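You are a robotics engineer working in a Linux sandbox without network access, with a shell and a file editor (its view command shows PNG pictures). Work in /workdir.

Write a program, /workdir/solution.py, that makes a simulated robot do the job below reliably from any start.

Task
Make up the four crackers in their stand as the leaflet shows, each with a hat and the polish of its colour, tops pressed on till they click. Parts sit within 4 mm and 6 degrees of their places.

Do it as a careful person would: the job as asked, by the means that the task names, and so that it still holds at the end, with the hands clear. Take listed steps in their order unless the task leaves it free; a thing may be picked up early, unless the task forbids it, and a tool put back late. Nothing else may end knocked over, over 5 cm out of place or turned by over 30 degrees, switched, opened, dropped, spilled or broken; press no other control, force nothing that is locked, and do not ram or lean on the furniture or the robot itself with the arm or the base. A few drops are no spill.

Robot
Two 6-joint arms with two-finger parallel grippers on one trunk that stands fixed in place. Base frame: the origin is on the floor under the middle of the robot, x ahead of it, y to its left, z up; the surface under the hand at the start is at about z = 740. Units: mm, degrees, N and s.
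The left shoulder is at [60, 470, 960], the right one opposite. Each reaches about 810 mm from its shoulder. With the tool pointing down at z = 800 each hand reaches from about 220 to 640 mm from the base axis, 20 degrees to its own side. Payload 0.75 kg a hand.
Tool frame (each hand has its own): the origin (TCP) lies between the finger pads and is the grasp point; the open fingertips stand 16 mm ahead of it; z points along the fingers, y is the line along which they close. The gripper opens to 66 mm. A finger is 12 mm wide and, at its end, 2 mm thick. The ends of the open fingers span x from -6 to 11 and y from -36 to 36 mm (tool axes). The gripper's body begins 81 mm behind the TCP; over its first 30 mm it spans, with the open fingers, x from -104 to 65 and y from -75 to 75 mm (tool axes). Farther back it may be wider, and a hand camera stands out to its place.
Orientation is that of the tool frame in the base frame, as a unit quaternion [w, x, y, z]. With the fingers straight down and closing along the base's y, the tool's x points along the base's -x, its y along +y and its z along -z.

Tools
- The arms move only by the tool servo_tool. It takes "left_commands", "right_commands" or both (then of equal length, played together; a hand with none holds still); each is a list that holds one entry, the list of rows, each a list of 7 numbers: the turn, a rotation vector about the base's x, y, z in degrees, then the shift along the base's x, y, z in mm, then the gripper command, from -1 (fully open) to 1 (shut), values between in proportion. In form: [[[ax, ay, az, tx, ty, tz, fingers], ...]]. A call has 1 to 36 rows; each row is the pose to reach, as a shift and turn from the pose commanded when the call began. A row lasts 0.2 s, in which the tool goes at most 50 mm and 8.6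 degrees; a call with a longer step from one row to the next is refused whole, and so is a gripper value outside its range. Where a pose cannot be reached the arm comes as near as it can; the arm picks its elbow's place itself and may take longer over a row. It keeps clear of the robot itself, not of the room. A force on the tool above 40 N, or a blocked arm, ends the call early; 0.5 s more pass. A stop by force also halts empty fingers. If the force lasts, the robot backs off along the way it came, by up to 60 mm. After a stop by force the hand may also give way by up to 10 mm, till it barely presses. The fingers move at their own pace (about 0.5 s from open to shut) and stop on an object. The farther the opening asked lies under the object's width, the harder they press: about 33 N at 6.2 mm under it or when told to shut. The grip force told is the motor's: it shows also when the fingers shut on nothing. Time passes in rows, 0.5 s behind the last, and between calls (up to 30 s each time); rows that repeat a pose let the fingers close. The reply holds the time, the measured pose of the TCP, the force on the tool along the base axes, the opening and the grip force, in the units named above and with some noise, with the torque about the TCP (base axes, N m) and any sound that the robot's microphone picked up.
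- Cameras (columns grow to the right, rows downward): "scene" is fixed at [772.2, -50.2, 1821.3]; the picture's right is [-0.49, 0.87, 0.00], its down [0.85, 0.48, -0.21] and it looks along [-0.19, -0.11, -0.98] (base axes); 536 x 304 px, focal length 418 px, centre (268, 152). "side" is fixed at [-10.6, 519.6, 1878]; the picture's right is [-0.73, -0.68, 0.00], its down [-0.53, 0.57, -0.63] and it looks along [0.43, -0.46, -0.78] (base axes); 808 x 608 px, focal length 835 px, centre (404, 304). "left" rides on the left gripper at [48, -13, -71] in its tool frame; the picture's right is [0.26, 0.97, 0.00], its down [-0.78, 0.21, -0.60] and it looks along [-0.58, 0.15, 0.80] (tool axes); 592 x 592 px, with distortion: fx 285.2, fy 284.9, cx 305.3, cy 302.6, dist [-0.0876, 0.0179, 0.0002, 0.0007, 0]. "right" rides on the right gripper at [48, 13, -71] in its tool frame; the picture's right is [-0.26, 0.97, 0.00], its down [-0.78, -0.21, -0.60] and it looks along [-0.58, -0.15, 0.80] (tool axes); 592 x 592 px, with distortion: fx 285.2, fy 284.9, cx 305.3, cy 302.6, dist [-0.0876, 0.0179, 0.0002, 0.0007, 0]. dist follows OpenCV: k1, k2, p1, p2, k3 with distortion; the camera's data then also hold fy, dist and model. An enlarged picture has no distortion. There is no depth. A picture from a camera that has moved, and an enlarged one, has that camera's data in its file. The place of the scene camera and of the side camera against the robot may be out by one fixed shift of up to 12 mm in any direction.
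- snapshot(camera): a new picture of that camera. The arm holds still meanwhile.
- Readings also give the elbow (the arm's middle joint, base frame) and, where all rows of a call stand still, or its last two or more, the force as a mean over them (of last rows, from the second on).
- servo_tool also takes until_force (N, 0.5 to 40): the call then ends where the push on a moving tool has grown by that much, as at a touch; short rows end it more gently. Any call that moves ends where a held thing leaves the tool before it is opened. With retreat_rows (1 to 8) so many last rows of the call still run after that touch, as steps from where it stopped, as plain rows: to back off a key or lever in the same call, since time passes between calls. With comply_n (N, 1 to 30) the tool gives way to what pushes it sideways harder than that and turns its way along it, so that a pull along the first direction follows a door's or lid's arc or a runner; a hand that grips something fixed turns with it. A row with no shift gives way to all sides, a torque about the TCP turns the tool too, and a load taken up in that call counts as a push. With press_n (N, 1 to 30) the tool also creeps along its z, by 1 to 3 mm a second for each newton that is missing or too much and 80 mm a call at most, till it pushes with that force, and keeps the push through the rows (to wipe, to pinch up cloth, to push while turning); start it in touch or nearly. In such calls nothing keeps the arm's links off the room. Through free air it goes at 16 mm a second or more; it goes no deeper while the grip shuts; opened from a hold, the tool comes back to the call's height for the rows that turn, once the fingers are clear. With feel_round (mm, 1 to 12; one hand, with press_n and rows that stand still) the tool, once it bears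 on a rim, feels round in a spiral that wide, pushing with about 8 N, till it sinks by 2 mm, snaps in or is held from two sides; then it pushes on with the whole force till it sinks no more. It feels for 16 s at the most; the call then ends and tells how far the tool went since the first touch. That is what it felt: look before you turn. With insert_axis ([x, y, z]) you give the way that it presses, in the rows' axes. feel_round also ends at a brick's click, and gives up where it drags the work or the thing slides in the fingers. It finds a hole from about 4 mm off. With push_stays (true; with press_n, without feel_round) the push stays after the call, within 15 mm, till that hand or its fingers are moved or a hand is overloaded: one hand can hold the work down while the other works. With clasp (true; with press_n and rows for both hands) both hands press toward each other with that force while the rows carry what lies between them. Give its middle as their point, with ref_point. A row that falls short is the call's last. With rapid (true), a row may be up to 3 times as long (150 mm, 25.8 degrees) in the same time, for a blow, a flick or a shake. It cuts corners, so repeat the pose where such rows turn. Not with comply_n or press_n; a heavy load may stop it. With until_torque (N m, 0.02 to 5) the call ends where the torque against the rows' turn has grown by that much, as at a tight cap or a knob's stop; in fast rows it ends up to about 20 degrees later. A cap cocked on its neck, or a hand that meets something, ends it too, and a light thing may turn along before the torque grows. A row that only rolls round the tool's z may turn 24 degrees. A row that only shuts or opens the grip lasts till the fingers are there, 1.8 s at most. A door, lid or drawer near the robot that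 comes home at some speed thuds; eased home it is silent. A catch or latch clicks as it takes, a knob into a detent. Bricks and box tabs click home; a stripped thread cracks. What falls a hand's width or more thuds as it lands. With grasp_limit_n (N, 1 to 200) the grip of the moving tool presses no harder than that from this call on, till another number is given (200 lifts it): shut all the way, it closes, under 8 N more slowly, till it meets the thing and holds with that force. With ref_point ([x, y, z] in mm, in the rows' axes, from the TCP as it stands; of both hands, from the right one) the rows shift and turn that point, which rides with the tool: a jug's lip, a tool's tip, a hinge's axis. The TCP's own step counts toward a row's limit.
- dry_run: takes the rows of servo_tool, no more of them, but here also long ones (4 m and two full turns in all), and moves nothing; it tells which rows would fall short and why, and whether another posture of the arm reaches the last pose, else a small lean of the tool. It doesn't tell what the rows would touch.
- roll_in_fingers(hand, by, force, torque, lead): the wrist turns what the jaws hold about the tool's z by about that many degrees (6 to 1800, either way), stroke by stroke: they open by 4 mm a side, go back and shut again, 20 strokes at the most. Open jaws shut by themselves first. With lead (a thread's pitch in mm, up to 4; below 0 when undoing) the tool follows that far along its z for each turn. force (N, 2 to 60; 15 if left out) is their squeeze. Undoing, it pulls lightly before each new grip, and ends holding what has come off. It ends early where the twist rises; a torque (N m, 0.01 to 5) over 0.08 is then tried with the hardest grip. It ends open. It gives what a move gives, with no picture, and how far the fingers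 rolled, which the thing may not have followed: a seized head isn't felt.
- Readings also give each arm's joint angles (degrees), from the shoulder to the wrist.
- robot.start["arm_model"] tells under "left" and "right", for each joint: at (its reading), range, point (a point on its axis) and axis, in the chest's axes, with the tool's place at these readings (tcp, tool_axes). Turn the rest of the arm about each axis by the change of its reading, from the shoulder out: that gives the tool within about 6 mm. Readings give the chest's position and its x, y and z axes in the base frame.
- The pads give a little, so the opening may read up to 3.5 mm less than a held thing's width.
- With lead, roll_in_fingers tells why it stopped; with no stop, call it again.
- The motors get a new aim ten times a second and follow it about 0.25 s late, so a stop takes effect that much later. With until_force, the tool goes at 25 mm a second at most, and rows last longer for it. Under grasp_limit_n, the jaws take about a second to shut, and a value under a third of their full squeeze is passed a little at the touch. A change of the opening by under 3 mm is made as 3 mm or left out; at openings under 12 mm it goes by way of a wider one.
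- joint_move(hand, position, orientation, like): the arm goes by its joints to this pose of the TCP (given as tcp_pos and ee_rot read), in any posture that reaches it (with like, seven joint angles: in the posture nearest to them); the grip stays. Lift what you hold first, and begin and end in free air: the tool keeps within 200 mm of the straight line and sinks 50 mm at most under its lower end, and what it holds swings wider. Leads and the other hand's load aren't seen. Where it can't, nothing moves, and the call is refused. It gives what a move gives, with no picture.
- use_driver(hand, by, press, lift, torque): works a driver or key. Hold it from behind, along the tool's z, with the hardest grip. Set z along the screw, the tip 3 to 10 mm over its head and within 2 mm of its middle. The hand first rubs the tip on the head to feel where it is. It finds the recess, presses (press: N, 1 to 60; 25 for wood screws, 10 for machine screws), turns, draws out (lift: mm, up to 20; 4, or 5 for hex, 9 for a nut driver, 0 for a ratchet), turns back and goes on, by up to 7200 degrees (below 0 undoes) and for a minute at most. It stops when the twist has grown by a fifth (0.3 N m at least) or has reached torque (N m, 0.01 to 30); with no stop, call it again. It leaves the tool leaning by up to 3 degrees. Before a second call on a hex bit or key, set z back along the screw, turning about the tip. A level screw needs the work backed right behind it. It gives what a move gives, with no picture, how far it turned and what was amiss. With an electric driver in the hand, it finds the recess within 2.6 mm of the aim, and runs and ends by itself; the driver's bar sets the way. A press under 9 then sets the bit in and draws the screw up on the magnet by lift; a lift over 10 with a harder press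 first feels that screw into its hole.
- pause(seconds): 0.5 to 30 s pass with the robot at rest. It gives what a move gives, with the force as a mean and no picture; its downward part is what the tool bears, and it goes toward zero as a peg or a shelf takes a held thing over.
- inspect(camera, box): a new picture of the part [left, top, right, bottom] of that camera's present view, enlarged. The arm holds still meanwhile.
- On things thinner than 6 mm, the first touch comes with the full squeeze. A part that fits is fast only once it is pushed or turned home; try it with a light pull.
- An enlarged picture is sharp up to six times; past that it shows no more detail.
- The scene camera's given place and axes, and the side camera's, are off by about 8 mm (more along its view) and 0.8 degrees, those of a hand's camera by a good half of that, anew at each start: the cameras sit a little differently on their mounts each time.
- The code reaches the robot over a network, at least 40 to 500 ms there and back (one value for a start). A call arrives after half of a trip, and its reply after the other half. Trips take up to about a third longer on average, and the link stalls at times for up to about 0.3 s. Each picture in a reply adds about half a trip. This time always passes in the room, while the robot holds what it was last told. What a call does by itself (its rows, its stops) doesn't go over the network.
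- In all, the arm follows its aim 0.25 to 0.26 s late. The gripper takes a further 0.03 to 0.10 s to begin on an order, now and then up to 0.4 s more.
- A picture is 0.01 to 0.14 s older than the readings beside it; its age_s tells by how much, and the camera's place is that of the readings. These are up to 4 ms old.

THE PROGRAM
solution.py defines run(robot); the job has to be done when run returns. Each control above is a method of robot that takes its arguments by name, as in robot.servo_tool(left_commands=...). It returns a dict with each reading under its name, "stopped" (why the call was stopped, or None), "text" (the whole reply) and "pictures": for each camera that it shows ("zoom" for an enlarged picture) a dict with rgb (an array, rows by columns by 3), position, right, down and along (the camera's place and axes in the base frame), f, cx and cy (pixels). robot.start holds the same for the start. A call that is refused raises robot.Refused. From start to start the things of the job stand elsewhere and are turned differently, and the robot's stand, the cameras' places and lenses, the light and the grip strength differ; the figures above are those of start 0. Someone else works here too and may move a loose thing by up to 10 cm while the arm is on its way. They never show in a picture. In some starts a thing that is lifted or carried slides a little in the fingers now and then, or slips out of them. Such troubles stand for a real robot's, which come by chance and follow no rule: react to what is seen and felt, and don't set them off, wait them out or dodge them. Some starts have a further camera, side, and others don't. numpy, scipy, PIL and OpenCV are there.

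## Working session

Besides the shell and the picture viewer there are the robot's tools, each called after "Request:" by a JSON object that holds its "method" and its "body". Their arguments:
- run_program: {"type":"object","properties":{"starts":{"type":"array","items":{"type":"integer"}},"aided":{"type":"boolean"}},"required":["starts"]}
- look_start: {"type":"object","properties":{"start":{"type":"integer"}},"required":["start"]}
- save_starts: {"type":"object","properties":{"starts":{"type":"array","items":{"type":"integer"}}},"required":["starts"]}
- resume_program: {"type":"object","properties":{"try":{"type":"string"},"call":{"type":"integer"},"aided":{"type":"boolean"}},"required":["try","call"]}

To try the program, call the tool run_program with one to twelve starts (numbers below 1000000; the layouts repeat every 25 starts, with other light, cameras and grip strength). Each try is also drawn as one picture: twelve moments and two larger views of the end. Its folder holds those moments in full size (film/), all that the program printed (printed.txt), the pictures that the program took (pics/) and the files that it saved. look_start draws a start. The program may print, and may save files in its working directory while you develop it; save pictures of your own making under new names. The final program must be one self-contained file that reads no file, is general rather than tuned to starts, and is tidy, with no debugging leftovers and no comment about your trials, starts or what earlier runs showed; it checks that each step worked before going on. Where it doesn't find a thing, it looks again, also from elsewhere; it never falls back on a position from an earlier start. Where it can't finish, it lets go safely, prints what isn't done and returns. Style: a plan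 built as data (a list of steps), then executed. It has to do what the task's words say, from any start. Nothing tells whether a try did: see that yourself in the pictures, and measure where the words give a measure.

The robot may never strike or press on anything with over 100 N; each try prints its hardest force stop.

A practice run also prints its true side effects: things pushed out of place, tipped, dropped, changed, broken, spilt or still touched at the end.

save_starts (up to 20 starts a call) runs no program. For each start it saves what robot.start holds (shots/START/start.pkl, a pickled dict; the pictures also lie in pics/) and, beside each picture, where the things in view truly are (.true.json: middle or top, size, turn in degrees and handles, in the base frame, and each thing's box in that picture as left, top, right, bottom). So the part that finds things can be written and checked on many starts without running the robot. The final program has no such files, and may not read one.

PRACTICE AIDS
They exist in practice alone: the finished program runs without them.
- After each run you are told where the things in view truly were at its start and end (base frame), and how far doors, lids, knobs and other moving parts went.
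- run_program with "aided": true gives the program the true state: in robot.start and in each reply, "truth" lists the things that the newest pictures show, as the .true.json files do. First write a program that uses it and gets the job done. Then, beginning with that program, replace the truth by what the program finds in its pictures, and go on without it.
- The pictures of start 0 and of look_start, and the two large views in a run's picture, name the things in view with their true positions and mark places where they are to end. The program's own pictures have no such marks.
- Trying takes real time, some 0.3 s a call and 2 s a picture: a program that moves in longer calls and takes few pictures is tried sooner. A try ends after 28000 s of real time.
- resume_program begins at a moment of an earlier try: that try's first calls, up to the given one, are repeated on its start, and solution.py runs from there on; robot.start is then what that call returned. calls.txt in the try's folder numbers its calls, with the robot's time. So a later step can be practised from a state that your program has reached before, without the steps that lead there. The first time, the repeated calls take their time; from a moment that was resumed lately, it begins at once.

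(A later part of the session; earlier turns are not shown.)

```bash
cd /workdir; cat src/a_math.py src/b_shapes.py src/c_vision.py
```

```text
import itertools
from dataclasses import dataclass, replace
from functools import cached_property

import cv2
import numpy as np
from scipy.spatial import ConvexHull
from scipy.spatial.transform import Rotation

# ------------------------------------------------------------------------------------ geometry

X, Y, Z = np.eye(3)


def unit(v):
    return v / np.maximum(np.linalg.norm(v, axis=-1, keepdims=True), 1e-9)


def length(v):
    return np.linalg.norm(v, axis=-1)


def turn(vector):
    """The rotation matrix of a rotation vector in degrees."""
    return cv2.Rodrigues(np.radians(np.asarray(vector, float)))[0]


def turn_of(matrix):
    """The rotation vector, in degrees, of a rotation matrix."""
    return Rotation.from_matrix(matrix).as_rotvec(degrees=True)


def about(axis, degrees):
    """The rotation matrices of any array of angles about one axis."""
    angle, cross = np.radians(degrees)[..., None, None], np.cross(np.eye(3), axis)
    return np.eye(3) + np.sin(angle) * cross + (1 - np.cos(angle)) * (cross @ cross)


def angle_between(a, b):
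    return np.degrees(np.arctan2(length(np.cross(a, b)), np.sum(a * b, -1)))


def swing(a, b):
    """The shortest rotation that takes direction a to direction b."""
    return turn(unit(np.cross(a, b) + 1e-8 * X) * angle_between(a, b))


def heading(degrees):
    return about(Z, degrees) @ X


def bearing(v):
    return np.degrees(np.arctan2(v[..., 1], v[..., 0]))


class Pose:
    """A rigid motion, or an array of them: rotation matrix R and position p."""

    def __init__(self, R=None, p=(0, 0, 0)):
        self.R = np.eye(3) if R is None else np.asarray(R, float)
        self.p = np.zeros(self.R.shape[:-1]) + p

    def __matmul__(self, other):
        return Pose(self.R @ other.R, (self.R @ other.p[..., None])[..., 0] + self.p)

    def __getitem__(self, index):
        return Pose(self.R[index], self.p[index])

    def __call__(self, points):
        return np.asarray(points, float) @ self.R.swapaxes(-1, -2) + (self.p[..., None, :] if self.p.ndim > 1 else self.p)

    @property
    def inv(self):
        return Pose(self.R.swapaxes(-1, -2)) @ Pose(p=-self.p)

    @property
    def axis(self):
        return self.R[..., 2]

    def shifted(self, by):
        return Pose(self.R, self.p + by)

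    def nudged(self, twist):
        """Shifted by twist[:3] and turned about its own origin by twist[3:]."""
        return Pose(turn(twist[3:]) @ self.R, self.p + twist[:3])

    def twist_to(self, other):
        return np.r_[other.p - self.p, turn_of(other.R @ self.R.T)]


# -------------------------------------------------------------------------------------- shapes

NOTHING, RED, GREEN, GOLD, BLUE, PINK, CREAM, BLACK, WOOD, OWN = range(10)
COLOURS = {RED: "red", GREEN: "green", GOLD: "gold", BLUE: "blue"}
PARTS = ("base", "hat", "polish", "top")
TABLE = 740.0


class Lathe:
    """A solid of revolution. Each (radius, height, material) begins a stretch of its profile."""

    def __init__(self, profile, at=(0, 0, 0)):
        self.at = np.array(at, float)
        self.r, self.h, materials = np.array(profile, float).T
        self.materials = materials[:-1].astype(int)
        r, low, high = self.r.max(), self.h.min(), self.h.max()
        self.corners = self.at + list(itertools.product((-r, r), (-r, r), (low, high)))

    def trace(self, eye, rays):
        """How far each ray goes till it meets the solid, and the material there."""
        (ox, oy, oz), (dx, dy, dz) = eye - self.at, rays.T[:, :, None]
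        r0, r1, h0, h1 = self.r[:-1], self.r[1:], self.h[:-1], self.h[1:]
        flat = h0 == h1
        with np.errstate(all="ignore"):
            slope = (r1 - r0) / (h1 - h0)
            r_eye = r0 + slope * (oz - h0)
            a = dx * dx + dy * dy - (slope * dz) ** 2
            b = ox * dx + oy * dy - r_eye * slope * dz
            root = np.sqrt(b * b - a * (ox * ox + oy * oy - r_eye**2))
            t = np.where(flat, (h0 - oz) / dz, np.stack([(-b - root) / a, (-b + root) / a]))
            along = np.where(flat, (np.hypot(ox + t * dx, oy + t * dy) - r0) / (r1 - r0),
                             (oz + t * dz - h0) / (h1 - h0))
            t = np.where((t > 0) & (along >= 0) & (along <= 1), t, np.inf).min(0)
        return t.min(1), self.materials[t.argmin(1)]

    def edges(self, eye, step):
        """Points and tangents of the rims, and of the contour as seen from the eye."""
        ox, oy, oz = eye - self.at
        points, tangents = [], []
        for r, h in sorted(set(zip(self.r, self.h))):
            if r > 0:
                f = np.linspace(0, 2 * np.pi, max(10, int(2 * np.pi * r / step)), endpoint=False)
                points.append(np.c_[r * np.cos(f), r * np.sin(f), h + 0 * f])
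                tangents.append(np.c_[-np.sin(f), np.cos(f), 0 * f])
        for r0, r1, h0, h1 in zip(self.r, self.r[1:], self.h, self.h[1:]):
            if h1 - h0 < 3:
                continue
            cosine = (r0 + (r1 - r0) * (oz - h0) / (h1 - h0)) / max(np.hypot(ox, oy), 1e-6)
            for side in (-1, 1) if abs(cosine) < 1 else ():
                out = heading(np.degrees(np.arctan2(oy, ox) + side * np.arccos(cosine)))
                line = along_line(r0 * out + h0 * Z, r1 * out + h1 * Z, step)
                points.append(line[0])
                tangents.append(line[1])
        return np.vstack(points) + self.at, np.vstack(tangents)


class Hull:
    """A convex solid of one material; lines are the pairs of corners that show as edges."""

    def __init__(self, corners, material, lines=()):
        self.corners, self.material, self.lines = np.array(corners, float), material, lines
        self.planes = np.unique(ConvexHull(self.corners).equations.round(6), axis=0)

    def trace(self, eye, rays):
        toward = rays @ self.planes[:, :3].T
        with np.errstate(all="ignore"):
            t = -(self.planes[:, :3] @ eye + self.planes[:, 3]) / toward
        enter = np.where(toward < 0, t, -np.inf).max(1)
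        leave = np.where(toward > 0, t, np.inf).min(1)
        return np.where((enter > 0) & (enter < leave), enter, np.inf), np.full(len(rays), self.material)

    def edges(self, eye, step):
        lines = [along_line(self.corners[i], self.corners[j], step) for i, j in self.lines]
        return [np.vstack([np.empty((0, 3))] + [line[k] for line in lines]) for k in (0, 1)]


def along_line(a, b, step):
    n = max(2, int(length(b - a) / step))
    return a + np.outer((np.arange(n) + 0.5) / n, b - a), np.tile(unit(b - a), (n, 1))


def slab(low, high, material):
    """A box whose upper face shows its edges."""
    return Hull(list(itertools.product(*zip(low, high))), material, ((1, 3), (3, 7), (7, 5), (5, 1)))


class Shape:
    def __init__(self, *solids):
        self.solids = solids
        corners = np.vstack([solid.corners for solid in solids])
        self.low, self.high = corners.min(0), corners.max(0)
        self.middle, self.reach = (self.low + self.high) / 2, length(self.high - self.low) / 2


SOCKETS = {colour: np.array([80.0 * i - 120, 7.2, 8.0]) for i, colour in enumerate(COLOURS)}
RING = [(32, 0, WOOD), (32, 26, WOOD), (26.7, 26, WOOD), (24.8, 24, WOOD), (24.8, 0, WOOD)]
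SHAPES = {
    "base": Shape(Lathe([(0, 0, OWN), (24, 0, OWN), (24, 31.7, OWN), (11.3, 45, CREAM), (11.3, 52, OWN),
                         (24, 63.3, OWN), (24, 88.7, OWN), (20.8, 88.7, CREAM), (20.8, 102, CREAM),
                         (18.3, 102, CREAM), (18.3, 88.3, OWN), (18.3, 66, OWN), (0, 66, OWN)])),
    "top": Shape(Lathe([(0, 52, OWN), (22.4, 52, OWN), (22.4, 0, OWN), (24, 0, OWN), (24, 55, OWN),
                        (11.3, 66.8, CREAM), (11.3, 73.2, OWN), (24, 86, OWN), (24, 118, OWN),
                        (22.8, 118, OWN), (22.8, 88, OWN), (0, 88, OWN)])),
    "hat": Shape(Lathe([(11.8, 0, PINK), (16, 0, PINK), (16, 21.5, GOLD), (16, 26.5, PINK), (16, 48, PINK),
                        (13, 48, PINK), (11.8, 46.8, PINK), (11.8, 0, PINK)])),
    "polish": Shape(Lathe([(0, 0, OWN), (11, 0, OWN), (11, 32, OWN), (7, 35.5, BLACK), (7, 66, BLACK),
                           (0, 66, BLACK)])),
    "stand": Shape(slab((-165, -47.5, 0), (165, 47.5, 8), WOOD),
                   *[Lathe(RING, at) for at in SOCKETS.values()],
                   *[slab((at[0] - 25, -45.5, 8), (at[0] + 25, -29.5, 8.2), colour)
                     for colour, at in SOCKETS.items()]),
    "leaflet": Shape(Hull([(x, y, z) for x, z in ((0, 0), (148, 257), (148, 0)) for y in (-212, 212)], CREAM,
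                          ((0, 1), (1, 3), (3, 2), (2, 0)))),
}


@dataclass(eq=False)
class Thing:
    """Something with a shape and a pose. A part's origin is the middle of its lower end."""

    kind: str
    colour: int
    pose: Pose
    shape: Shape = None

    def __post_init__(self):
        self.shape = self.shape or SHAPES[self.kind]

    def __str__(self):
        return f"{COLOURS.get(self.colour, 'the')} {self.kind}"

    @property
    def middle(self):
        return self.pose(self.shape.middle)

    @property
    def height(self):
        return self.shape.high[2]

    @property
    def radius(self):
        return self.shape.high[0]

    @property
    def lying(self):
        return abs(self.pose.axis[2]) < 0.5

    def at(self, pose):
        return replace(self, pose=pose)

    def nudge(self, twist):
        self.pose = self.pose.nudged(twist)


def trace(things, eye, rays):
    """How far each ray goes till it meets one of the things, and the material there."""
    far, seen = np.full(len(rays), np.inf), np.full(len(rays), NOTHING)
    for thing in things:
        local_eye, local_rays = thing.pose.inv(eye), rays @ thing.pose.R
        for solid in thing.shape.solids:
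            low, high = solid.corners.min(0), solid.corners.max(0)
            offset = (low + high) / 2 - local_eye
            near = np.flatnonzero(offset @ offset - (local_rays @ offset) ** 2 < (high - low) @ (high - low) / 4)
            if len(near):
                t, material = solid.trace(local_eye, local_rays[near])
                first = t < far[near]
                far[near[first]] = t[first]
                seen[near[first]] = np.where(material == OWN, thing.colour, material)[first]
    return far, seen


def distance(thing, points):
    """How far points lie outside a thing, a part counting as a solid cylinder."""
    local = thing.pose.inv(points)
    if thing.kind == "leaflet":
        planes = thing.shape.solids[0].planes
        return (local @ planes[:, :3].T + planes[:, 3]).max(-1)
    beyond = np.abs(local - thing.shape.middle) - (thing.shape.high - thing.shape.middle)
    if thing.kind in PARTS:
        beyond = np.stack([np.hypot(local[..., 0], local[..., 1]) - thing.radius, beyond[..., 2]], -1)
    return length(np.maximum(beyond, 0)) + np.minimum(beyond.max(-1), 0)


# The corners of a finger in the tool's frame, with y counted from half the opening.
FINGER = np.array([(-2, 0.07, 16), (10, 0.17, 16), (7.74, 2.49, 16), (-21.63, 5.39, -40), (18.55, 24.09, -36),
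                   (-28, 7, -58), (26, 7, -58), (22, 31, -53), (-20, 31, -53)])
FINGER_EDGES = ((0, 1), (0, 3), (2, 4))
BITE = np.array([3.0, 0, 8])  # the point between the pads that goes on a part's axis


def fingers(tool, opening):
    return Thing("fingers", BLACK, tool, Shape(*[Hull((FINGER + opening / 2 * Y) * [1, side, 1], BLACK)
                                                 for side in (1, -1)]))


# -------------------------------------------------------------------------------------- vision

# How each material looks: (from, to, softness) of hue in degrees, of saturation and of brightness.
ANY = (-999, 999, 1)
LOOKS = {RED: ((-12, 10, 6), (0.5, 2, 0.3), (0.1, 2, 0.08)), GREEN: ((105, 175, 20), (0.2, 2, 0.35), (0.07, 2, 0.08)),
         GOLD: ((36, 56, 6), (0.45, 2, 0.2), (0.15, 2, 0.08)), BLUE: ((200, 255, 20), (0.2, 2, 0.35), (0.1, 2, 0.08)),
         PINK: ((-48, -12, 6), (0.25, 0.72, 0.12), (0.12, 2, 0.08)), CREAM: (ANY, (-1, 0.27, 0.12), (0.4, 2, 0.12)),
         BLACK: (ANY, (-1, 0.38, 0.12), (-1, 0.29, 0.14)), WOOD: ((30, 42, 6), (0.42, 0.75, 0.12), (0.2, 2, 0.08))}


class View:
    """A picture with its lens, and the camera's pose as the robot tells it."""

    def __init__(self, image, pose, focal, centre, distortion):
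        self.image, self.pose, self.focal, self.centre, self.distortion = image, pose, focal, centre, distortion
        self.size = np.array(image.shape[1::-1])

    @classmethod
    def of(cls, picture):
        u, _, v = np.linalg.svd(np.array([picture["right"], picture["down"], picture["along"]], float).T)
        return cls(np.asarray(picture["rgb"], np.float32), Pose(u @ v, picture["position"]),
                   np.array([picture["f"], picture.get("fy", picture["f"])]),
                   np.array([picture["cx"], picture["cy"]]) - 0.5, np.array(picture.get("dist", [0] * 5), float))

    @cached_property
    def halved(self):
        return View(cv2.pyrDown(self.image), self.pose, self.focal / 2, self.centre / 2, self.distortion)

    @cached_property
    def likeness(self):
        """For each pixel and material, how much it looks like that material (0 to 1)."""
        hue, saturation, brightness = cv2.split(cv2.cvtColor(cv2.blur(self.image, (2, 2)) / 255, cv2.COLOR_RGB2HSV))
        values = np.where(hue > 280, hue - 360, hue), saturation, brightness
        maps = np.zeros((OWN, *hue.shape), np.float32)
        for material, ranges in LOOKS.items():
            fits = [np.minimum(v - low, high - v) / soft for v, (low, high, soft) in zip(values, ranges)]
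            maps[material] = np.clip(0.5 + np.minimum.reduce(fits), 0, 1)
        return maps

    @cached_property
    def slopes(self):
        """The direction of each pixel's edge as a doubled angle, fading where there is no edge."""
        gx, gy = (cv2.Sobel(self.image, cv2.CV_32F, *d) / 8 for d in ((1, 0), (0, 1)))
        xx, xy, yy = (cv2.GaussianBlur((a * b).sum(2), (0, 0), 0.7) for a, b in ((gx, gx), (gx, gy), (gy, gy)))
        return np.stack([xx - yy, 2 * xy]) / (xx + yy + 40)

    def project(self, camera, points):
        """The pixels of points, seen by the camera at this pose."""
        local = camera.inv(points)
        x, y = np.moveaxis(np.clip(local[..., :2] / np.maximum(local[..., 2:], 1.0), -1.6, 1.6), -1, 0)
        k1, k2, p1, p2, k3 = self.distortion
        r2 = x * x + y * y
        radial = 1 + r2 * (k1 + r2 * (k2 + r2 * k3))
        return np.stack([x * radial + 2 * p1 * x * y + p2 * (r2 + 2 * x * x),
                         y * radial + 2 * p2 * x * y + p1 * (r2 + 2 * y * y)], -1) * self.focal + self.centre

    def rays(self, camera, pixels):
        flat = ((np.asarray(pixels, float) - self.centre) / self.focal).reshape(-1, 1, 2)
        flat = cv2.undistortPoints(flat, np.eye(3), self.distortion).reshape(-1, 2)
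        return unit(np.c_[flat, np.ones(len(flat))]) @ camera.R.T

    def holds(self, pixels, margin=0):
        return ((pixels >= margin) & (pixels <= self.size - 1 - margin)).all(-1)

    def lookup(self, maps, layers, pixels):
        u, v = np.moveaxis(np.clip(np.rint(pixels), 0, self.size - 1).astype(int), -1, 0)
        return maps[layers, v, u]

    def edginess(self, pixels, normals):
        """1 where the picture has an edge with this normal, -1 where it has one across it, 0 where it has none."""
        nx, ny = np.moveaxis(normals, -1, 0)
        return self.lookup(self.slopes, 0, pixels) * (nx * nx - ny * ny) + self.lookup(self.slopes, 1, pixels) * 2 * nx * ny

    def grain(self, camera, thing):
        """Millimetres to a pixel at the thing."""
        return max(camera.inv(thing.middle)[2], 0.5 * length(thing.middle - camera.p), 40) / self.focal[0]


class Outline:
    """The edges of a thing that a view ought to show, with the materials on their two sides."""

    def __init__(self, view, camera, thing, others=(), spacing=3.0):
        eye = thing.pose.inv(camera.p)
        edges = [solid.edges(eye, spacing * view.grain(camera, thing)) for solid in thing.shape.solids]
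        points, tangents = (np.vstack([edge[k] for edge in edges]) for k in (0, 1))
        inside = view.holds(view.project(camera, thing.pose(points)), 3)
        points, tangents = points[inside], tangents[inside]
        sight = thing.pose(points) - camera.p
        distance = np.linalg.norm(sight, axis=1)
        across = unit(np.cross(sight, tangents @ thing.pose.R.T))
        gap = across * (1.3 * distance / view.focal[0])[:, None]
        far, seen = trace([thing, *others], camera.p, unit(np.vstack([sight, sight - gap, sight + gap])))
        shows = far[:len(points)] > distance - 0.7
        self.sides, self.gloss = seen.reshape(3, -1)[1:, shows], 2.0 / view.grain(camera, thing)
        self.points, self.tangents, self.across = points[shows], tangents[shows], across[shows]

    def __len__(self):
        return len(self.points)

    def drawn(self, view, camera, pose):
        """Pixels and unit normals of the edges with the thing at this pose."""
        pixels = view.project(camera, pose(self.points))
        along = unit(view.project(camera, pose(self.points + 0.1 * self.tangents)) - pixels)
        normals = np.c_[along[:, 1], -along[:, 0]]
        side = view.project(camera, pose(self.points) + 0.1 * self.across) - pixels
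        return pixels, normals * np.sign((normals * side).sum(1))[:, None]

    def agreement(self, view, pixels, normals):
        """How well the colours beside these pixels (edges by candidates) suit the edges, 0 to 1."""
        a, b = self.sides[:, :, None]
        before, behind = pixels - 1.6 * normals[:, None], pixels + 1.6 * normals[:, None]
        like = [[view.lookup(view.likeness, material, at) for at in (before, behind)] for material in (a, b)]
        deeper = self.gloss * normals[:, None]  # foil mirrors its surroundings near its contour
        first = np.where(a == NOTHING, 1 - like[1][0], np.maximum(like[0][0], 0.7 * view.lookup(view.likeness, a, before - deeper)))
        second = np.where(b == NOTHING, 1 - like[0][1], np.maximum(like[1][1], 0.7 * view.lookup(view.likeness, b, behind + deeper)))
        dark = np.maximum(view.lookup(view.likeness, BLACK, before), view.lookup(view.likeness, BLACK, behind))
        return (0.2 + 0.8 * first) * (0.2 + 0.8 * second) * np.where((a == BLACK) | (b == BLACK), 1, 1 - 0.8 * dark)

    def measure(self, view, pixels, normals, reach):
        """For each edge, how far along its normal the picture has it, and how surely (0 to 1)."""
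        steps = np.arange(-np.ceil(reach) - 2, np.ceil(reach) + 3)
        line = pixels[:, None] + normals[:, None] * steps[:, None]
        along = np.c_[-normals[:, 1], normals[:, 0]][:, None]
        colours = sum(cv2.remap(view.image, (line + k * along).astype(np.float32), None, cv2.INTER_LINEAR,
                                borderMode=cv2.BORDER_REPLICATE) for k in (-1, 0, 1)) / 3
        jump = np.linalg.norm(colours[:, 2:] - colours[:, :-2], axis=2)
        before, here, behind = jump[:, :-2], jump[:, 1:-1], jump[:, 2:]
        offset = steps[2:-2] + np.clip(0.5 * (behind - before) / np.maximum(2 * here - before - behind, 1e-3), -1, 1)
        sure = ((here >= before) & (here >= behind)) * np.clip((here - 4) / 16, 0, 1)
        sure *= self.agreement(view, line[:, 2:-2], normals)
        best = np.arange(len(pixels)), (sure * np.exp(-1.5 * (offset / reach) ** 2)).argmax(1)
        return offset[best], sure[best]

    def scores(self, view, pixels, normals, shifts):
        """For each shift in the picture, the summed likeness of what lies there to the edges."""
        at = pixels[:, None] + shifts
        edge = np.maximum(view.edginess(at, normals[:, None]), 0)
        return ((0.25 + 0.75 * edge) * self.agreement(view, at, normals) * view.holds(at)).sum(0)


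def coarsened(view, camera, thing, grain):
    """The view, halved till a pixel is about so many millimetres at the thing."""
    while view.grain(camera, thing) < grain / 1.4:
        view = view.halved
    return view


def search(view, camera, things, others, reach, grain):
    """The turn of the sight, within reach (mm at the things), that best suits the things, and its score."""
    view = coarsened(view, camera, things[0], grain)
    radius = int(reach / view.grain(camera, things[0])) + 1
    shifts = np.stack(np.meshgrid(*[np.arange(-radius, radius + 1.0)] * 2), -1).reshape(-1, 2)
    shifts = shifts[length(shifts) <= radius]
    total, drawn = np.zeros(len(shifts)), [np.empty((0, 2))]
    for thing in things:
        outline = Outline(view, camera, thing, [t for t in (*things, *others) if t is not thing])
        if len(outline):
            pixels, normals = outline.drawn(view, camera, thing.pose)
            total += outline.scores(view, pixels, normals, shifts)
            drawn.append(pixels)
    drawn = np.vstack(drawn)
    if len(drawn) < 8:
        return np.eye(3), 0.0
    return swing(*view.rays(camera, [drawn.mean(0), drawn.mean(0) + shifts[total.argmax()]])), total.max() / len(drawn)


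class Fit:
    """A camera and some things, moved from where they are believed till their edges lie on a picture's.

    The covariance has three shifts and three turns for the camera, then for each thing. For each
    thing, seen counts the edge points in view and quality is the share that the picture bears out;
    presence is the best such share at any coarseness. Others and riders only hide things; the
    riders move with the camera.
    """

    def __init__(self, view, camera, things, covariance, others=(), grain=1.5, start=None, riders=()):
        self.camera, self.things = start or camera, [thing.at(thing.pose) for thing in things]
        prior, levels = np.linalg.inv(covariance), [view]
        while levels[-1].grain(camera, things[0]) < grain / 1.4:
            levels.append(levels[-1].halved)
        self.twists, self.presence = np.r_[camera.twist_to(self.camera), np.zeros(6 * len(things))], np.zeros(len(things))
        for level, reaches in [(levels[-1], (5, 4))] + [(level, (3, 2.5, 2)) for level in levels[::-1]]:
            scene = [*self.things, *others, *[rider.at(self.camera @ camera.inv @ rider.pose) for rider in riders]]
            outlines = [Outline(level, self.camera, thing, [t for t in scene if t is not thing]) for thing in self.things]
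            for reach in reaches:
                information, pull = self.evidence(level, outlines, reach)
                self.twists += np.linalg.solve(prior + information, pull - prior @ self.twists)
                self.camera = camera.nudged(self.twists[:6])
                for found, thing, twist in zip(self.things, things, self.twists[6:].reshape(-1, 6)):
                    found.pose = thing.pose.nudged(twist)
            self.presence = np.maximum(self.presence, self.quality * (self.seen >= 30))
        self.covariance = np.linalg.inv(prior + information)

    def evidence(self, view, outlines, reach):
        size = len(self.twists)
        information, pull = np.zeros((size, size)), np.zeros(size)
        self.seen, self.quality = np.array([len(outline) for outline in outlines]), np.zeros(len(outlines))
        self.crisp = np.zeros(len(outlines))
        for k in np.flatnonzero(self.seen):
            outline, pose = outlines[k], self.things[k].pose
            pixels, normals = outline.drawn(view, self.camera, pose)
            offset, sure = outline.measure(view, pixels, normals, reach)
            self.quality[k] = np.mean(np.minimum(2 * sure, 1) * (np.abs(offset) < 1.5))
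            self.crisp[k] = np.mean(np.clip(2.5 * view.edginess(pixels, normals) - 1, 0, 1))
            points = pose(outline.points)
            slope = ((view.project(self.camera, points[:, None] + 0.1 * np.eye(3)) - pixels[:, None])
                     * normals[:, None]).sum(2) / 0.1
            jacobian = np.c_[-slope, -np.radians(np.cross(points - self.camera.p, slope)),
                             slope, np.radians(np.cross(points - pose.p, slope))]
            weighted, rows = jacobian.T * sure / (2 + (4 * offset / reach) ** 2), np.r_[:6, 6 * k + 6:6 * k + 12]
            information[np.ix_(rows, rows)] += weighted @ jacobian
            pull[rows] += weighted @ offset
        return information, pull

    @property
    def overall(self):
        return self.quality @ self.seen / max(self.seen.sum(), 1)


def fit_alone(view, camera, thing, spread, others=(), grain=1.5):
    """The fit of one thing to a picture whose camera is known."""
    return Fit(view, camera, [thing], np.diag(np.r_[np.full(6, 1e-3), spread] ** 2), others, grain)


def fit_mount(view, mount, opening):
    """The hand camera's true pose in the tool's frame, found from the edges of the empty fingers."""
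    ends = [(FINGER[list(edge)] + opening / 2 * Y) * [1, side, 1] for side in (1, -1) for edge in FINGER_EDGES]
    points, tangents = map(np.vstack, zip(*[along_line(a + 0.1 * (b - a), b - 0.1 * (b - a), 1.4) for a, b in ends]))
    core = np.outer(np.sign(points[:, 1]), (opening / 2 + 9) * Y) - 20 * Z
    prior, camera, bright = np.array([3, 3, 3, 0.3, 0.3, 0.3]) ** -2.0, mount, view.image.max(2)
    for reach in (45, 35, 25, 18, 12, 8, 6, 4, 3, 3):
        pixels = view.project(camera, points)
        along = unit(view.project(camera, points + 0.1 * tangents) - pixels)
        normals = np.c_[along[:, 1], -along[:, 0]]
        normals *= np.sign(((pixels - view.project(camera, core)) * normals).sum(1))[:, None]
        steps = np.arange(-reach - 3.0, reach + 4)
        line = (pixels[:, None] + normals[:, None] * steps[:, None]).astype(np.float32)
        profile = cv2.remap(bright, line, None, cv2.INTER_LINEAR, borderMode=cv2.BORDER_REPLICATE)
        rise = profile[:, 2:] - profile[:, :-2]
        before, here, behind = rise[:, 1:-3], rise[:, 2:-2], rise[:, 3:-1]
        offsets = steps[3:-3] + np.clip(0.5 * (behind - before) / np.maximum(2 * here - before - behind, 1e-3), -1, 1)
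        sure = np.clip(here / 40, 0, 1) * (profile[:, :-6] < 75) * (here >= np.maximum(before, behind))
        sure *= np.exp(-(offsets / reach) ** 2) * view.holds(pixels, 4)[:, None]
        best = np.arange(len(points)), sure.argmax(1)
        offset = offsets[best]
        jacobian = np.stack([((view.project(camera.nudged(0.01 * e), points) - pixels) * normals).sum(1) / 0.01
                             for e in np.eye(6)], 1)
        weights = sure[best] / (1 + (offset / (0.35 * reach)) ** 2)
        weighted = jacobian.T * weights
        camera = camera.nudged(np.linalg.solve(weighted @ jacobian + np.diag(prior),
                                               weighted @ offset + prior * camera.twist_to(mount)))
    return camera, float(np.mean((weights > 0.2) & (np.abs(offset) < 1)))


def stitched(tiles, low, high, grain):
    """Pictures from one place, joined into a view straight down on the table between two corners."""
    eye, size = tiles[0].pose.p, np.ceil((high - low)[::-1] / grain).astype(int)
    whole = View(np.zeros((*size[::-1], 3), np.float32), Pose(np.array([-Y, -X, -Z]).T, eye),
                 np.full(2, (eye[2] - TABLE) / grain), (high - eye[:2])[::-1] / grain, np.zeros(5))
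    rays = whole.rays(whole.pose, np.stack(np.meshgrid(*map(np.arange, size)), -1)).reshape(*size[::-1], 3)
    for tile in tiles:
        pixels = tile.project(tile.pose, eye + 1000 * rays)
        inside = tile.holds(pixels)
        whole.image[inside] = cv2.remap(tile.image, pixels.astype(np.float32), None, cv2.INTER_CUBIC)[inside].clip(0, 255)
    return whole
```

```bash
cd /workdir; cat src/c_z_find.py src/d_arm.py src/e_world.py
```

```text
# ------------------------------------------------------------------------------ finding things

# The stretch of table that the arms can reach.
NEAR_CORNER, FAR_CORNER = np.array([150.0, -860.0]), np.array([1020.0, 600.0])


def on_plane(eye, rays, height):
    return eye + rays * (height - eye[2]) / np.minimum(rays[..., 2:], -1e-3)


def in_reach(point):
    return (point[:2] > NEAR_CORNER + 30).all() and (point[:2] < FAR_CORNER - 80).all()


def resting_ways(thing):
    """The ways in which a part can rest on the table, each with its middle over the origin."""
    turns = [np.eye(3)] + [swing(Z, heading(yaw)) for yaw in range(0, 180 if thing.kind == "hat" else 360, 15)]
    return [Pose(R, (TABLE + (thing.height / 2 if R[2, 2] ** 2 > 0.5 else thing.radius)) * Z - R @ thing.shape.middle)
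            for R in turns]


def resting_spread(thing, loose):
    """How far the pose of something that rests on the table may be out, if it is loose by so many mm."""
    turning = 0.01 if thing.kind in PARTS and not thing.lying else 1.5 * loose * 40 / thing.shape.reach
    return np.array([loose, loose, 0.2, 0.1, 0.1, turning])


def spots(view, camera, material, known, size=5.0):
    """Rays to the patches of a material in a top view that none of the known things accounts for."""
    grain = (camera.p[2] - TABLE) / view.focal[0]
    amount = cv2.GaussianBlur(view.likeness[material], (0, 0), size / grain)
    peaks = (amount > 0.12) & (amount >= cv2.dilate(amount, np.ones((3, 3))))
    pixels, kept = np.argwhere(peaks)[np.argsort(-amount[peaks]), ::-1].astype(float), np.empty((0, 2))
    if len(pixels):
        for pixel in pixels[np.isinf(trace(known, camera.p, view.rays(camera, pixels))[0])]:
            if len(kept) < 14 and (length(kept - pixel) > 4.5 * size / grain).all():
                kept = np.vstack([kept, pixel])
    return view.rays(camera, kept) if len(kept) else np.empty((0, 3))


def guesses(view, camera, thing, known):
    """Rough poses at which a top view may show the thing."""
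    if thing.kind == "leaflet":
        return [Pose(about(Z, yaw), on_plane(camera.p, ray, TABLE + 130)).shifted(-about(Z, yaw) @ [75, 0, 130])
                for ray in spots(view, camera, CREAM, known, 70) for yaw in range(-24, 25, 8)]
    if thing.kind == "stand":
        tags = [(at * X + [0, -37.5, 8], point) for colour, at in SOCKETS.items()
                for point in on_plane(camera.p, spots(view, camera, colour, known), TABLE + 8)]
        return [Pose(about(Z, bearing(q - p)), p) @ Pose(p=-a) for (a, p), (b, q) in itertools.combinations(tags, 2)
                if b[0] > a[0] and abs(length(q - p) - length(b - a)) < 20]
    return [way.shifted(on_plane(camera.p, ray, way(thing.shape.middle)[2]) * [1, 1, 0])
            for ray in spots(view, camera, thing.colour, known) for way in resting_ways(thing)]


def slid(view, camera, thing, others, reach):
    """The thing, slid over the table to where it best suits the view, and its score."""
    sight, score = search(view, camera, [thing], others, reach, min(thing.shape.reach / 16, 10))
    middle = on_plane(camera.p, sight @ (thing.middle - camera.p), thing.middle[2])
    return thing.at(thing.pose.shifted(middle - thing.middle)), score


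def sightings(view, camera, thing, known):
    """The best few fits of a thing to a top view."""
    rough = [slid(view, camera, thing.at(pose), known, 0.6 * thing.shape.reach if thing.kind != "stand" else 20)
             for pose in guesses(view, camera, thing, known)]
    tried, fits = [], []
    for guess, _ in sorted(rough, key=lambda pair: -pair[1]):
        alike = [t for t in tried if length(t.middle - guess.middle) < 15 and length(turn_of(t.pose.R @ guess.pose.R.T)) < 25]
        if not alike and len(tried) < 7:
            tried.append(guess)
            fits.append(fit_alone(view, camera, guess, resting_spread(guess, 15), known, min(thing.shape.reach / 20, 8)))
    return fits


def overlap(a, b):
    """Whether two things would be in each other."""
    small, large = sorted((a, b), key=lambda thing: thing.shape.reach)
    core = small.pose(np.linspace(0.15, 0.85, 5)[:, None] * (small.shape.high * Z - small.shape.middle * Z)
                      + small.shape.middle * [1, 1, 0.5])
    return distance(large, core).min() < 0.5 * min(small.radius, 24)


def find(view, camera, wanted, known):
    """Looks for the wanted things in a top view, the large ones first. Gives their poses by thing."""
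    found, known = {}, list(known)
    for kinds in (["leaflet"], ["stand"], ["base", "top"], ["hat"], ["polish"]):
        sorts = {(thing.kind, thing.colour): thing for thing in wanted if thing.kind in kinds}
        fits = [fit for thing in sorts.values() for fit in sightings(view, camera, thing, known)]
        for fit in sorted(fits, key=lambda fit: -(fit.overall - 0.3) * fit.seen[0] ** 0.5):
            seen = fit.things[0]
            free = [t for t in wanted if (t.kind, t.colour) == (seen.kind, seen.colour) and t not in found]
            if (free and fit.overall > 0.45 and fit.seen[0] > 20 and in_reach(seen.middle)
                    and not any(overlap(seen, other) for other in known if other.kind in SHAPES)):
                found[free[0]] = seen.pose
                known.append(seen)
    return found


# ---------------------------------------------------------------------------------------- arms

UPPER_ARM, CRANK, FOREARM, HAND = np.hypot(300, 59.55), np.degrees(np.arctan2(59.55, 300)), 300.0, 199.7
FLANGE = np.array([[0, 0, 1.0], [0, 1, 0], [-1, 0, 0]])
# The joint angles kept to: short of the end stops, of the stretched elbow and of the straight wrist.
LOWEST, HIGHEST = np.array([-150, -85, 24, -160, 11, -165.0]), np.array([150, 69.5, 158, 160, 118, 165.0])
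SAG = np.array([0, 0.155, 0.056, 0.33, 0.155, 0])  # degrees that a joint gives way, for each unit of the hand's lever
PLAY = np.array([0.15, 0.58, 0.5, 0.26, 0.3, 0.18])  # degrees that a command must lead to overcome friction,
PLAY_BY_SAG = np.array([0, 0.46, 0, 0, 0, 0])  # and how that grows with the load
STIFFNESS = np.array([43, 265, 227, 10, 37, 10.0])  # N m per radian
WIDE_OPEN = 66.0


class Trouble(Exception):
    """A step did not go as it should."""


def links(angles):
    """The elbow, the wrist, the tool's pose and the joints' axes, seen from the shoulder."""
    q = np.moveaxis(np.asarray(angles, float), -1, 0)
    waist = about(Z, q[0])
    forearm = waist @ about(Y, q[1] + q[2] - 90)
    rolled = forearm @ about(X, q[3])
    bent = rolled @ about(Y, q[4])
    elbow = (waist @ about(Y, q[1] + CRANK))[..., 2] * UPPER_ARM
    wrist = elbow + forearm[..., 0] * FOREARM
    axes = np.stack([waist[..., 2], waist[..., 1], waist[..., 1], rolled[..., 0], bent[..., 1], bent[..., 0]], -2)
    return elbow, wrist, Pose(bent @ about(X, q[5]) @ FLANGE, wrist + bent[..., 0] * HAND), axes


def joint_angles(tool):
    """The joint angles for tool poses seen from the shoulder; NaN where they are out of reach."""
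    wrist = tool.p - tool.axis * HAND
    far, waist = length(wrist), bearing(wrist)
    with np.errstate(invalid="ignore"):
        rise = np.arcsin(wrist[..., 2] / far) + np.arccos((UPPER_ARM**2 + far**2 - FOREARM**2) / (2 * UPPER_ARM * far))
        elbow = np.degrees(np.arccos((far**2 - UPPER_ARM**2 - FOREARM**2) / (2 * UPPER_ARM * FOREARM))) + CRANK
    shoulder = 90 - np.degrees(rise) - CRANK
    m = about(Y, 90 - shoulder - elbow) @ about(Z, -waist) @ tool.R @ FLANGE.T
    hand = np.arctan2(m[..., 1, 0], -m[..., 2, 0]), np.arccos(m[..., 0, 0].clip(-1, 1)), np.arctan2(m[..., 0, 1], m[..., 0, 2])
    return np.stack([waist, shoulder, elbow, *np.degrees(hand)], -1)


def levers(angles, point=(0, 0, 0)):
    """How far a point of the tool moves, in millimetres, for a degree of each joint."""
    elbow, wrist, tool, axes = links(angles)
    return np.radians(np.cross(axes, tool(point) - [0 * elbow, 0 * elbow, elbow, wrist, wrist, wrist]))


def within_limits(angles):
    return ((angles >= LOWEST) & (angles <= HIGHEST)).all(-1)


def hand_pose(position, azimuth, tilt):
    """The tool pointing down, then tilted toward the azimuth."""
    return Pose(about(Z, azimuth) @ about(Y, 180 - tilt), position)


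class Arm:
    """One arm: what it reads, what it is told, and how far both lie from the truth."""

    # The spread of its hidden errors: of the joints' zeros, of its stand's pose and of the tool's pose.
    SPREAD = np.array([2, 1, 1.5, 3, 2, 1.5] + [4, 4, 3, 0.5, 0.5, 0.3] + [1, 1, 1.5, 0.3, 0.3, 0.3])

    # What these errors leave unexplained between one posture and another, put down to the tool's pose.
    WOBBLE = np.array([0.0] * 12 + [0.6, 0.6, 0.6, 0.15, 0.15, 0.15])

    def __init__(self, robot, name, side):
        self.robot, self.name, self.side = robot, name, side
        self.shoulder, self.mirror = np.array([60, 470 * side, 960.0]), np.array([-side, 1, 1, -side, 1, -side])
        self.errors, self.more_sag, self.more_play = np.zeros(18), np.zeros(6), np.zeros(6)
        self.held, self.grasp, self.grip, self.clicked = None, None, WIDE_OPEN, False
        self.parked = np.array([50.0 * side, -45, 120, 0, 65, 0])
        self.read(robot.start)
        self.aim, self.looked_from = self.command(self.angles), self.angles
        view = View.of(robot.start["pictures"][name])
        self.told_mount, self.pictures = self.reading.inv @ view.pose, 1
        self.mount, self.mount_quality = fit_mount(view, self.told_mount, self.opening)

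    def read(self, reply):
        w, x, y, z = reply[f"{self.name}_ee_rot"]
        self.angles = np.delete(reply[f"{self.name}_joint angles"], 2) * self.mirror
        self.note(Pose(Rotation.from_quat([x, y, z, w]).as_matrix(), reply[f"{self.name}_tcp_pos"]), 0.03)
        self.opening = reply[f"{self.name}_opening"]
        self.force = np.array(reply.get(f"{self.name}_mean force", reply[f"{self.name}_force"]))

    def note(self, reading, doubt=0.3):
        """Refines the joint angles, known to so many degrees, by a reading of the tool's pose."""
        _, _, tool, axes = links(self.angles)
        slopes = np.c_[levers(self.angles), axes]
        weighted = slopes / np.array([0.1, 0.1, 0.1, 0.05, 0.05, 0.05]) ** 2
        self.reading = reading
        self.angles = self.angles + np.linalg.solve(weighted @ slopes.T + np.eye(6) / doubt**2,
                                                    weighted @ tool.shifted(self.shoulder).twist_to(reading))

    def snapshot(self):
        """A picture from the hand's camera. Its place tells whether the arm has crept since the last reading."""
        reply = self.robot.snapshot(camera=self.name)
        view = View.of(reply["pictures"][self.name])
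        self.listen(reply)
        self.pictures += 1
        self.told_mount = self.told_mount.nudged(self.told_mount.twist_to(self.reading.inv @ view.pose) / self.pictures)
        self.note(view.pose @ self.told_mount.inv)
        return view

    def listen(self, reply):
        self.clicked |= any(sound in str(reply.get("heard")) for sound in ("snap", "click"))

    def frames(self, errors=None):
        errors = self.errors if errors is None else errors
        return errors[:6], Pose(p=self.shoulder).nudged(errors[6:12]), Pose().nudged(errors[12:])

    def pose_at(self, angles, errors=None):
        """Where the tool truly is when the joints read so."""
        zeros, stand, tool = self.frames(errors)
        return stand @ links(angles + zeros)[2] @ tool

    def angles_for(self, pose):
        zeros, stand, tool = self.frames()
        return joint_angles(stand.inv @ pose @ tool.inv) - zeros

    @property
    def pose(self):
        return self.pose_at(self.angles)

    def camera(self, errors=None):
        return self.pose_at(self.angles, errors) @ self.mount

    def nudge(self, change):
        self.errors = self.errors + change

    def riders(self):
        """The fingers and what they hold, where they are now."""
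        return [fingers(self.pose, self.opening)] + ([self.held.at(self.pose @ self.grasp)] if self.held else [])

    def command(self, angles, way=0):
        """What the joints must be told to end at these angles, coming each its way (-1 or 1), or to rest there (0)."""
        sag = -SAG * levers(angles, -80 * Z)[:, 2]
        return angles - sag - self.more_sag + way * (PLAY + PLAY_BY_SAG * np.abs(sag) + self.more_play)

    def heed(self, reply, aim):
        self.read(reply)
        self.listen(reply)
        self.aim = self.angles if reply["stopped"] else aim
        if reply["stopped"]:
            raise Trouble(f"the {self.name} arm was stopped: {reply['stopped']}")
        if "out of reach" in reply["text"]:
            raise Trouble(f"the {self.name} arm fell short")

    def send(self, aims, **options):
        """Commands these joint angles, one row each."""
        for first in range(0, len(aims), 36):
            origin, batch = links(self.aim)[2], aims[first:first + 36]
            twists = [origin.twist_to(links(aim)[2]) for aim in batch]
            rows = [[*map(float, twist[3:]), *map(float, twist[:3]), 1 - 2 * self.grip / WIDE_OPEN] for twist in twists]
            self.heed(self.robot.servo_tool(**{f"{self.name}_commands": [rows]}, **options), batch[-1])

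    def step(self, change):
        """Turns some joints a little and lets the others rest. This ends more exactly than rows do."""
        aim = self.command(self.angles + change, np.sign(change))
        tool = links(aim)[2].shifted(self.shoulder)
        self.heed(self.robot.joint_move(hand=self.name, position=tool.p.tolist(),
                                        orientation=np.roll(Rotation.from_matrix(tool.R).as_quat(), 1).tolist(),
                                        like=np.insert(aim * self.mirror, 2, 0).tolist()), aim)

    def follow(self, path, pace=40.0):
        """Moves the joints along a path, taking up their play wherever they start or turn back."""
        aims = [self.aim]
        for start, goal in zip([self.angles, *path], path):
            way = np.sign(goal - start) * (np.abs(goal - start) > 0.05)
            if np.abs(aims[-1] - self.command(start, way)).max() > 0.25:
                aims += between(aims[-1], self.command(start, way), 45)
            aims += between(aims[-1], self.command(goal, way), pace)
        self.send(aims[1:] + aims[-1:])
        if pace > 30:
            miss = np.clip(self.angles - goal, -0.4, 0.4) * (np.abs(goal - start) > 3)
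            self.more_sag, self.more_play = self.more_sag + 0.08 * miss, self.more_play - 0.08 * way * miss

    def move(self, pose, pace=12.0):
        """Moves the tool along a straight line."""
        start, twist = self.pose, self.pose.twist_to(pose)
        shares = np.linspace(0, 1, int(length(twist[:3]) / 25) + 2)[1:]
        path = [self.angles_for(start.nudged(share * twist)) for share in shares]
        if not (np.abs(np.diff([self.angles, *path], axis=0)) < 60).all():
            raise Trouble(f"the {self.name} arm cannot go straight to where it should")
        self.follow(path, pace)

    def set_grip(self, opening, force=200):
        self.grip = opening
        self.send([self.aim] * 2, grasp_limit_n=force)

    def bear(self, angles, force, squeeze):
        """Pushes with about this force against what holds the joints at these angles."""
        give = np.degrees(np.degrees(levers(angles) @ force) / 1000 / STIFFNESS)
        aim = self.command(angles, np.clip(give / PLAY, -1, 1)) + give
        self.send(between(self.aim, aim, 8) + [aim] * 2, grasp_limit_n=squeeze)


def between(start, goal, pace):
    """Even steps from one set of joint angles to another, short enough for a row."""
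    probe = links(np.linspace(start, goal, 9))[2]
    turns = np.linalg.norm(turn_of(probe.R[1:] @ probe.R[:-1].swapaxes(1, 2)), axis=1)
    count = max(8 * length(np.diff(probe.p, axis=0)).max() / pace, 8 * turns.max() / min(7.5, pace / 3),
                np.abs(goal - start).max() / 9)
    return list(np.linspace(start, goal, int(count) + 2)[1:])


# ---------------------------------------------------------------------------- what is believed

MISSING = 0.25  # a thing with a smaller share of its edges in the picture is not where it was believed


class SceneCamera:
    """The fixed camera over the table, used through enlarged pictures joined into one top view."""

    SPREAD, GRAIN = np.array([7, 7, 9, 0.7, 0.7, 0.5]), 1.3

    def __init__(self, robot):
        self.robot, self.whole = robot, View.of(robot.start["pictures"]["scene"])
        self.errors, self.told = np.zeros(6), None

    def camera(self, errors=None):
        return self.told.nudged(self.errors if errors is None else errors)

    def nudge(self, change):
        self.errors = self.errors + change

    def top_view(self):
        whole = self.whole
        zoom = np.clip((whole.pose.p[2] - TABLE) / whole.focal[0] / self.GRAIN, 1.5, 6)
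        size = (whole.size / zoom).astype(int)
        starts = [np.linspace(0, full - part, int(np.ceil(full / (part - 3)))) for full, part in zip(whole.size, size)]
        table = np.stack(np.meshgrid(*np.linspace(NEAR_CORNER + 70, FAR_CORNER - 170, 40).T, [TABLE]), -1)
        pixels = whole.project(whole.pose, table.reshape(-1, 3))
        tiles = [View.of(self.robot.inspect(camera="scene", box=[*map(int, (*corner, *(corner + size)))])["pictures"]["zoom"])
                 for corner in np.array(list(itertools.product(*starts)), int)
                 if ((pixels > corner + 2) & (pixels < corner + size - 2)).all(1).any()]
        view = stitched(tiles, NEAR_CORNER, FAR_CORNER, self.GRAIN)
        self.told = view.pose
        return view


class World:
    """The things on the table and the errors of the arms and the camera, as one Kalman filter."""

    def __init__(self, robot):
        self.scene = SceneCamera(robot)
        self.arms = [Arm(robot, "left", 1), Arm(robot, "right", -1)]
        self.stand = Thing("stand", WOOD, Pose())
        self.things = [Thing("leaflet", CREAM, Pose()), self.stand]
        self.things += [Thing(kind, PINK if kind == "hat" else colour, Pose()) for kind in PARTS for colour in COLOURS]
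        self.known, self.rows, spreads = [], {}, []
        for item in (*self.arms, self.scene, *self.things):
            spread = getattr(item, "SPREAD", np.ones(6))
            self.rows[item] = np.arange(len(spread)) + len(spreads)
            spreads.extend(spread)
        self.covariance = np.diag(np.square(spreads))

    @property
    def lost(self):
        return [thing for thing in self.things if thing not in self.known and all(thing is not arm.held for arm in self.arms)]

    def around(self, *things):
        return [other for other in self.known if other not in things]

    def loosen(self, item, spread):
        self.covariance[self.rows[item], self.rows[item]] += np.square(spread)

    def put(self, thing, pose, spread):
        """Believes the thing to be at this pose, whatever was believed of it before."""
        thing.pose, self.known = pose, self.around(thing) + [thing]
        self.covariance[self.rows[thing]] = self.covariance[:, self.rows[thing]] = 0
        self.loosen(thing, spread)

    def forget(self, *things):
        self.known = self.around(*things)

    def absorb(self, source, view, things, riders=()):
        """Corrects the beliefs by a picture. Gives how well it shows each thing that is in full view."""
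        camera, count = source.camera(), len(source.errors)
        reads = np.zeros((6 + 6 * len(things), len(self.covariance)))
        reads[:6, self.rows[source]] = np.transpose([camera.twist_to(source.camera(source.errors + 0.01 * e)) / 0.01
                                                     for e in np.eye(count)])
        reads[6:, np.concatenate([self.rows[thing] for thing in things])] = np.eye(6 * len(things))
        prior = reads @ self.covariance @ reads.T
        others, spread = self.around(*things), np.sqrt(np.diag(prior))
        doubt = length(spread[:3]) + np.radians(length(spread[3:6])) * length(things[0].middle - camera.p)
        start = camera
        if doubt > 5 and source is not self.scene:
            sight, _ = search(view, camera, things, [*others, *riders], min(2.5 * doubt, 70), 3)
            start = Fit(view, camera, things, prior, others, 5, Pose(sight.T @ camera.R, camera.p), riders).camera
        fit = Fit(view, camera, things, prior, others, 2, start, riders)
        verdict = {thing: quality for thing, quality, seen in zip(things, fit.presence, fit.seen) if seen >= 30}
        agreeing = [thing for thing in things if verdict.get(thing, 1) > MISSING]
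        if not any(thing in verdict for thing in agreeing):
            return verdict
        if len(agreeing) < len(things):
            return verdict | self.absorb(source, view, agreeing, riders)
        gain = self.covariance @ reads.T @ np.linalg.inv(prior)
        self.covariance -= gain @ (prior - fit.covariance) @ gain.T
        self.covariance = (self.covariance + self.covariance.T) / 2
        for item, rows in self.rows.items():
            item.nudge(gain[rows] @ fit.twists)
        return verdict

    def seek(self, view, camera, riders=()):
        """Looks for the lost things in a top view. Gives those that it finds."""
        found = find(view, camera, self.lost, [*self.known, *riders])
        for thing, pose in found.items():
            self.put(thing, pose, resting_spread(thing.at(pose), 5 if riders else 30))
        return list(found)

    def survey(self, fitted):
        """With the scene camera: forgets what has left its place, and looks for all that is lost."""
        view = self.scene.top_view()
        for thing in [thing for thing in self.known if thing not in fitted]:
            fit = fit_alone(view, self.scene.camera(), thing, resting_spread(thing, 3), self.around(thing))
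            if fit.seen[0] >= 30 and fit.overall < 0.2:
                self.forget(thing)
        if self.stand not in self.known:
            self.forget(*fitted)
        if self.seek(view, self.scene.camera()):
            self.absorb(self.scene, view, self.known)

    def look(self, arm, focus=(), seeking=False):
        """Takes a picture with the hand's camera and corrects the beliefs. Gives how well it shows each thing."""
        view = arm.snapshot()
        self.loosen(arm, Arm.WOBBLE * min(1, 0.3 + np.abs(arm.angles - arm.looked_from).max() / 20))
        arm.looked_from = arm.angles
        verdict = {arm.held: self.refit_held(arm, view)} if arm.held else {}
        verdict |= self.absorb_nearest(arm, view, focus)
        if seeking and self.lost:
            level = stitched([View(view.image, arm.camera(), view.focal, view.centre, view.distortion)],
                             NEAR_CORNER, FAR_CORNER, SceneCamera.GRAIN)
            found = [thing for thing in self.seek(level, level.pose, arm.riders()) if thing.kind != "leaflet"]
            verdict |= self.absorb_nearest(arm, view, found) if found else {}
        return verdict

    def absorb_nearest(self, arm, view, focus):
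        camera = arm.camera()
        shown = [thing for thing in self.known if thing.kind != "leaflet" and thing not in focus
                 and camera.inv(thing.middle)[2] > 20 and length(thing.middle - camera.p) < 600
                 and view.holds(view.project(camera, thing.middle), -60 if thing is self.stand else 0)]
        things = [*focus, *sorted(shown, key=lambda thing: length(thing.middle - camera.p) - thing.shape.reach)][:9]
        for thing in things:
            self.loosen(thing, resting_spread(thing, 0.2) * [1, 1, 0.1, 0.1, 0.1, 1])
        return self.absorb(arm, view, things, arm.riders()) if things else {}

    def refit_held(self, arm, view):
        """Finds how the held part lies in the fingers. Gives how well the picture shows it there."""
        around = [fingers(Pose(), arm.opening), *[thing.at(arm.pose.inv @ thing.pose) for thing in self.known]]
        slips = sorted(itertools.product(range(-24, 25, 8), range(-90, 91, 15)), key=lambda slip: abs(slip[0]) * 2 + abs(slip[1]))
        best = None
        for count, (slide, pivot) in enumerate(slips):
            guess = Pose(about(Y, pivot), BITE) @ Pose(p=-BITE) @ arm.grasp @ Pose(p=slide * Z)
            fit = fit_alone(view, arm.mount, arm.held.at(guess), [4, 2, 4, 3, 6, 3], around)
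            best = max(fit, best or fit, key=lambda fit: fit.presence[0])
            if best.presence[0] > max(0.6 - 0.02 * count, 0.4):
                break
        if best.presence[0] > MISSING:
            arm.grasp = best.things[0].pose
        return best.presence[0]
```

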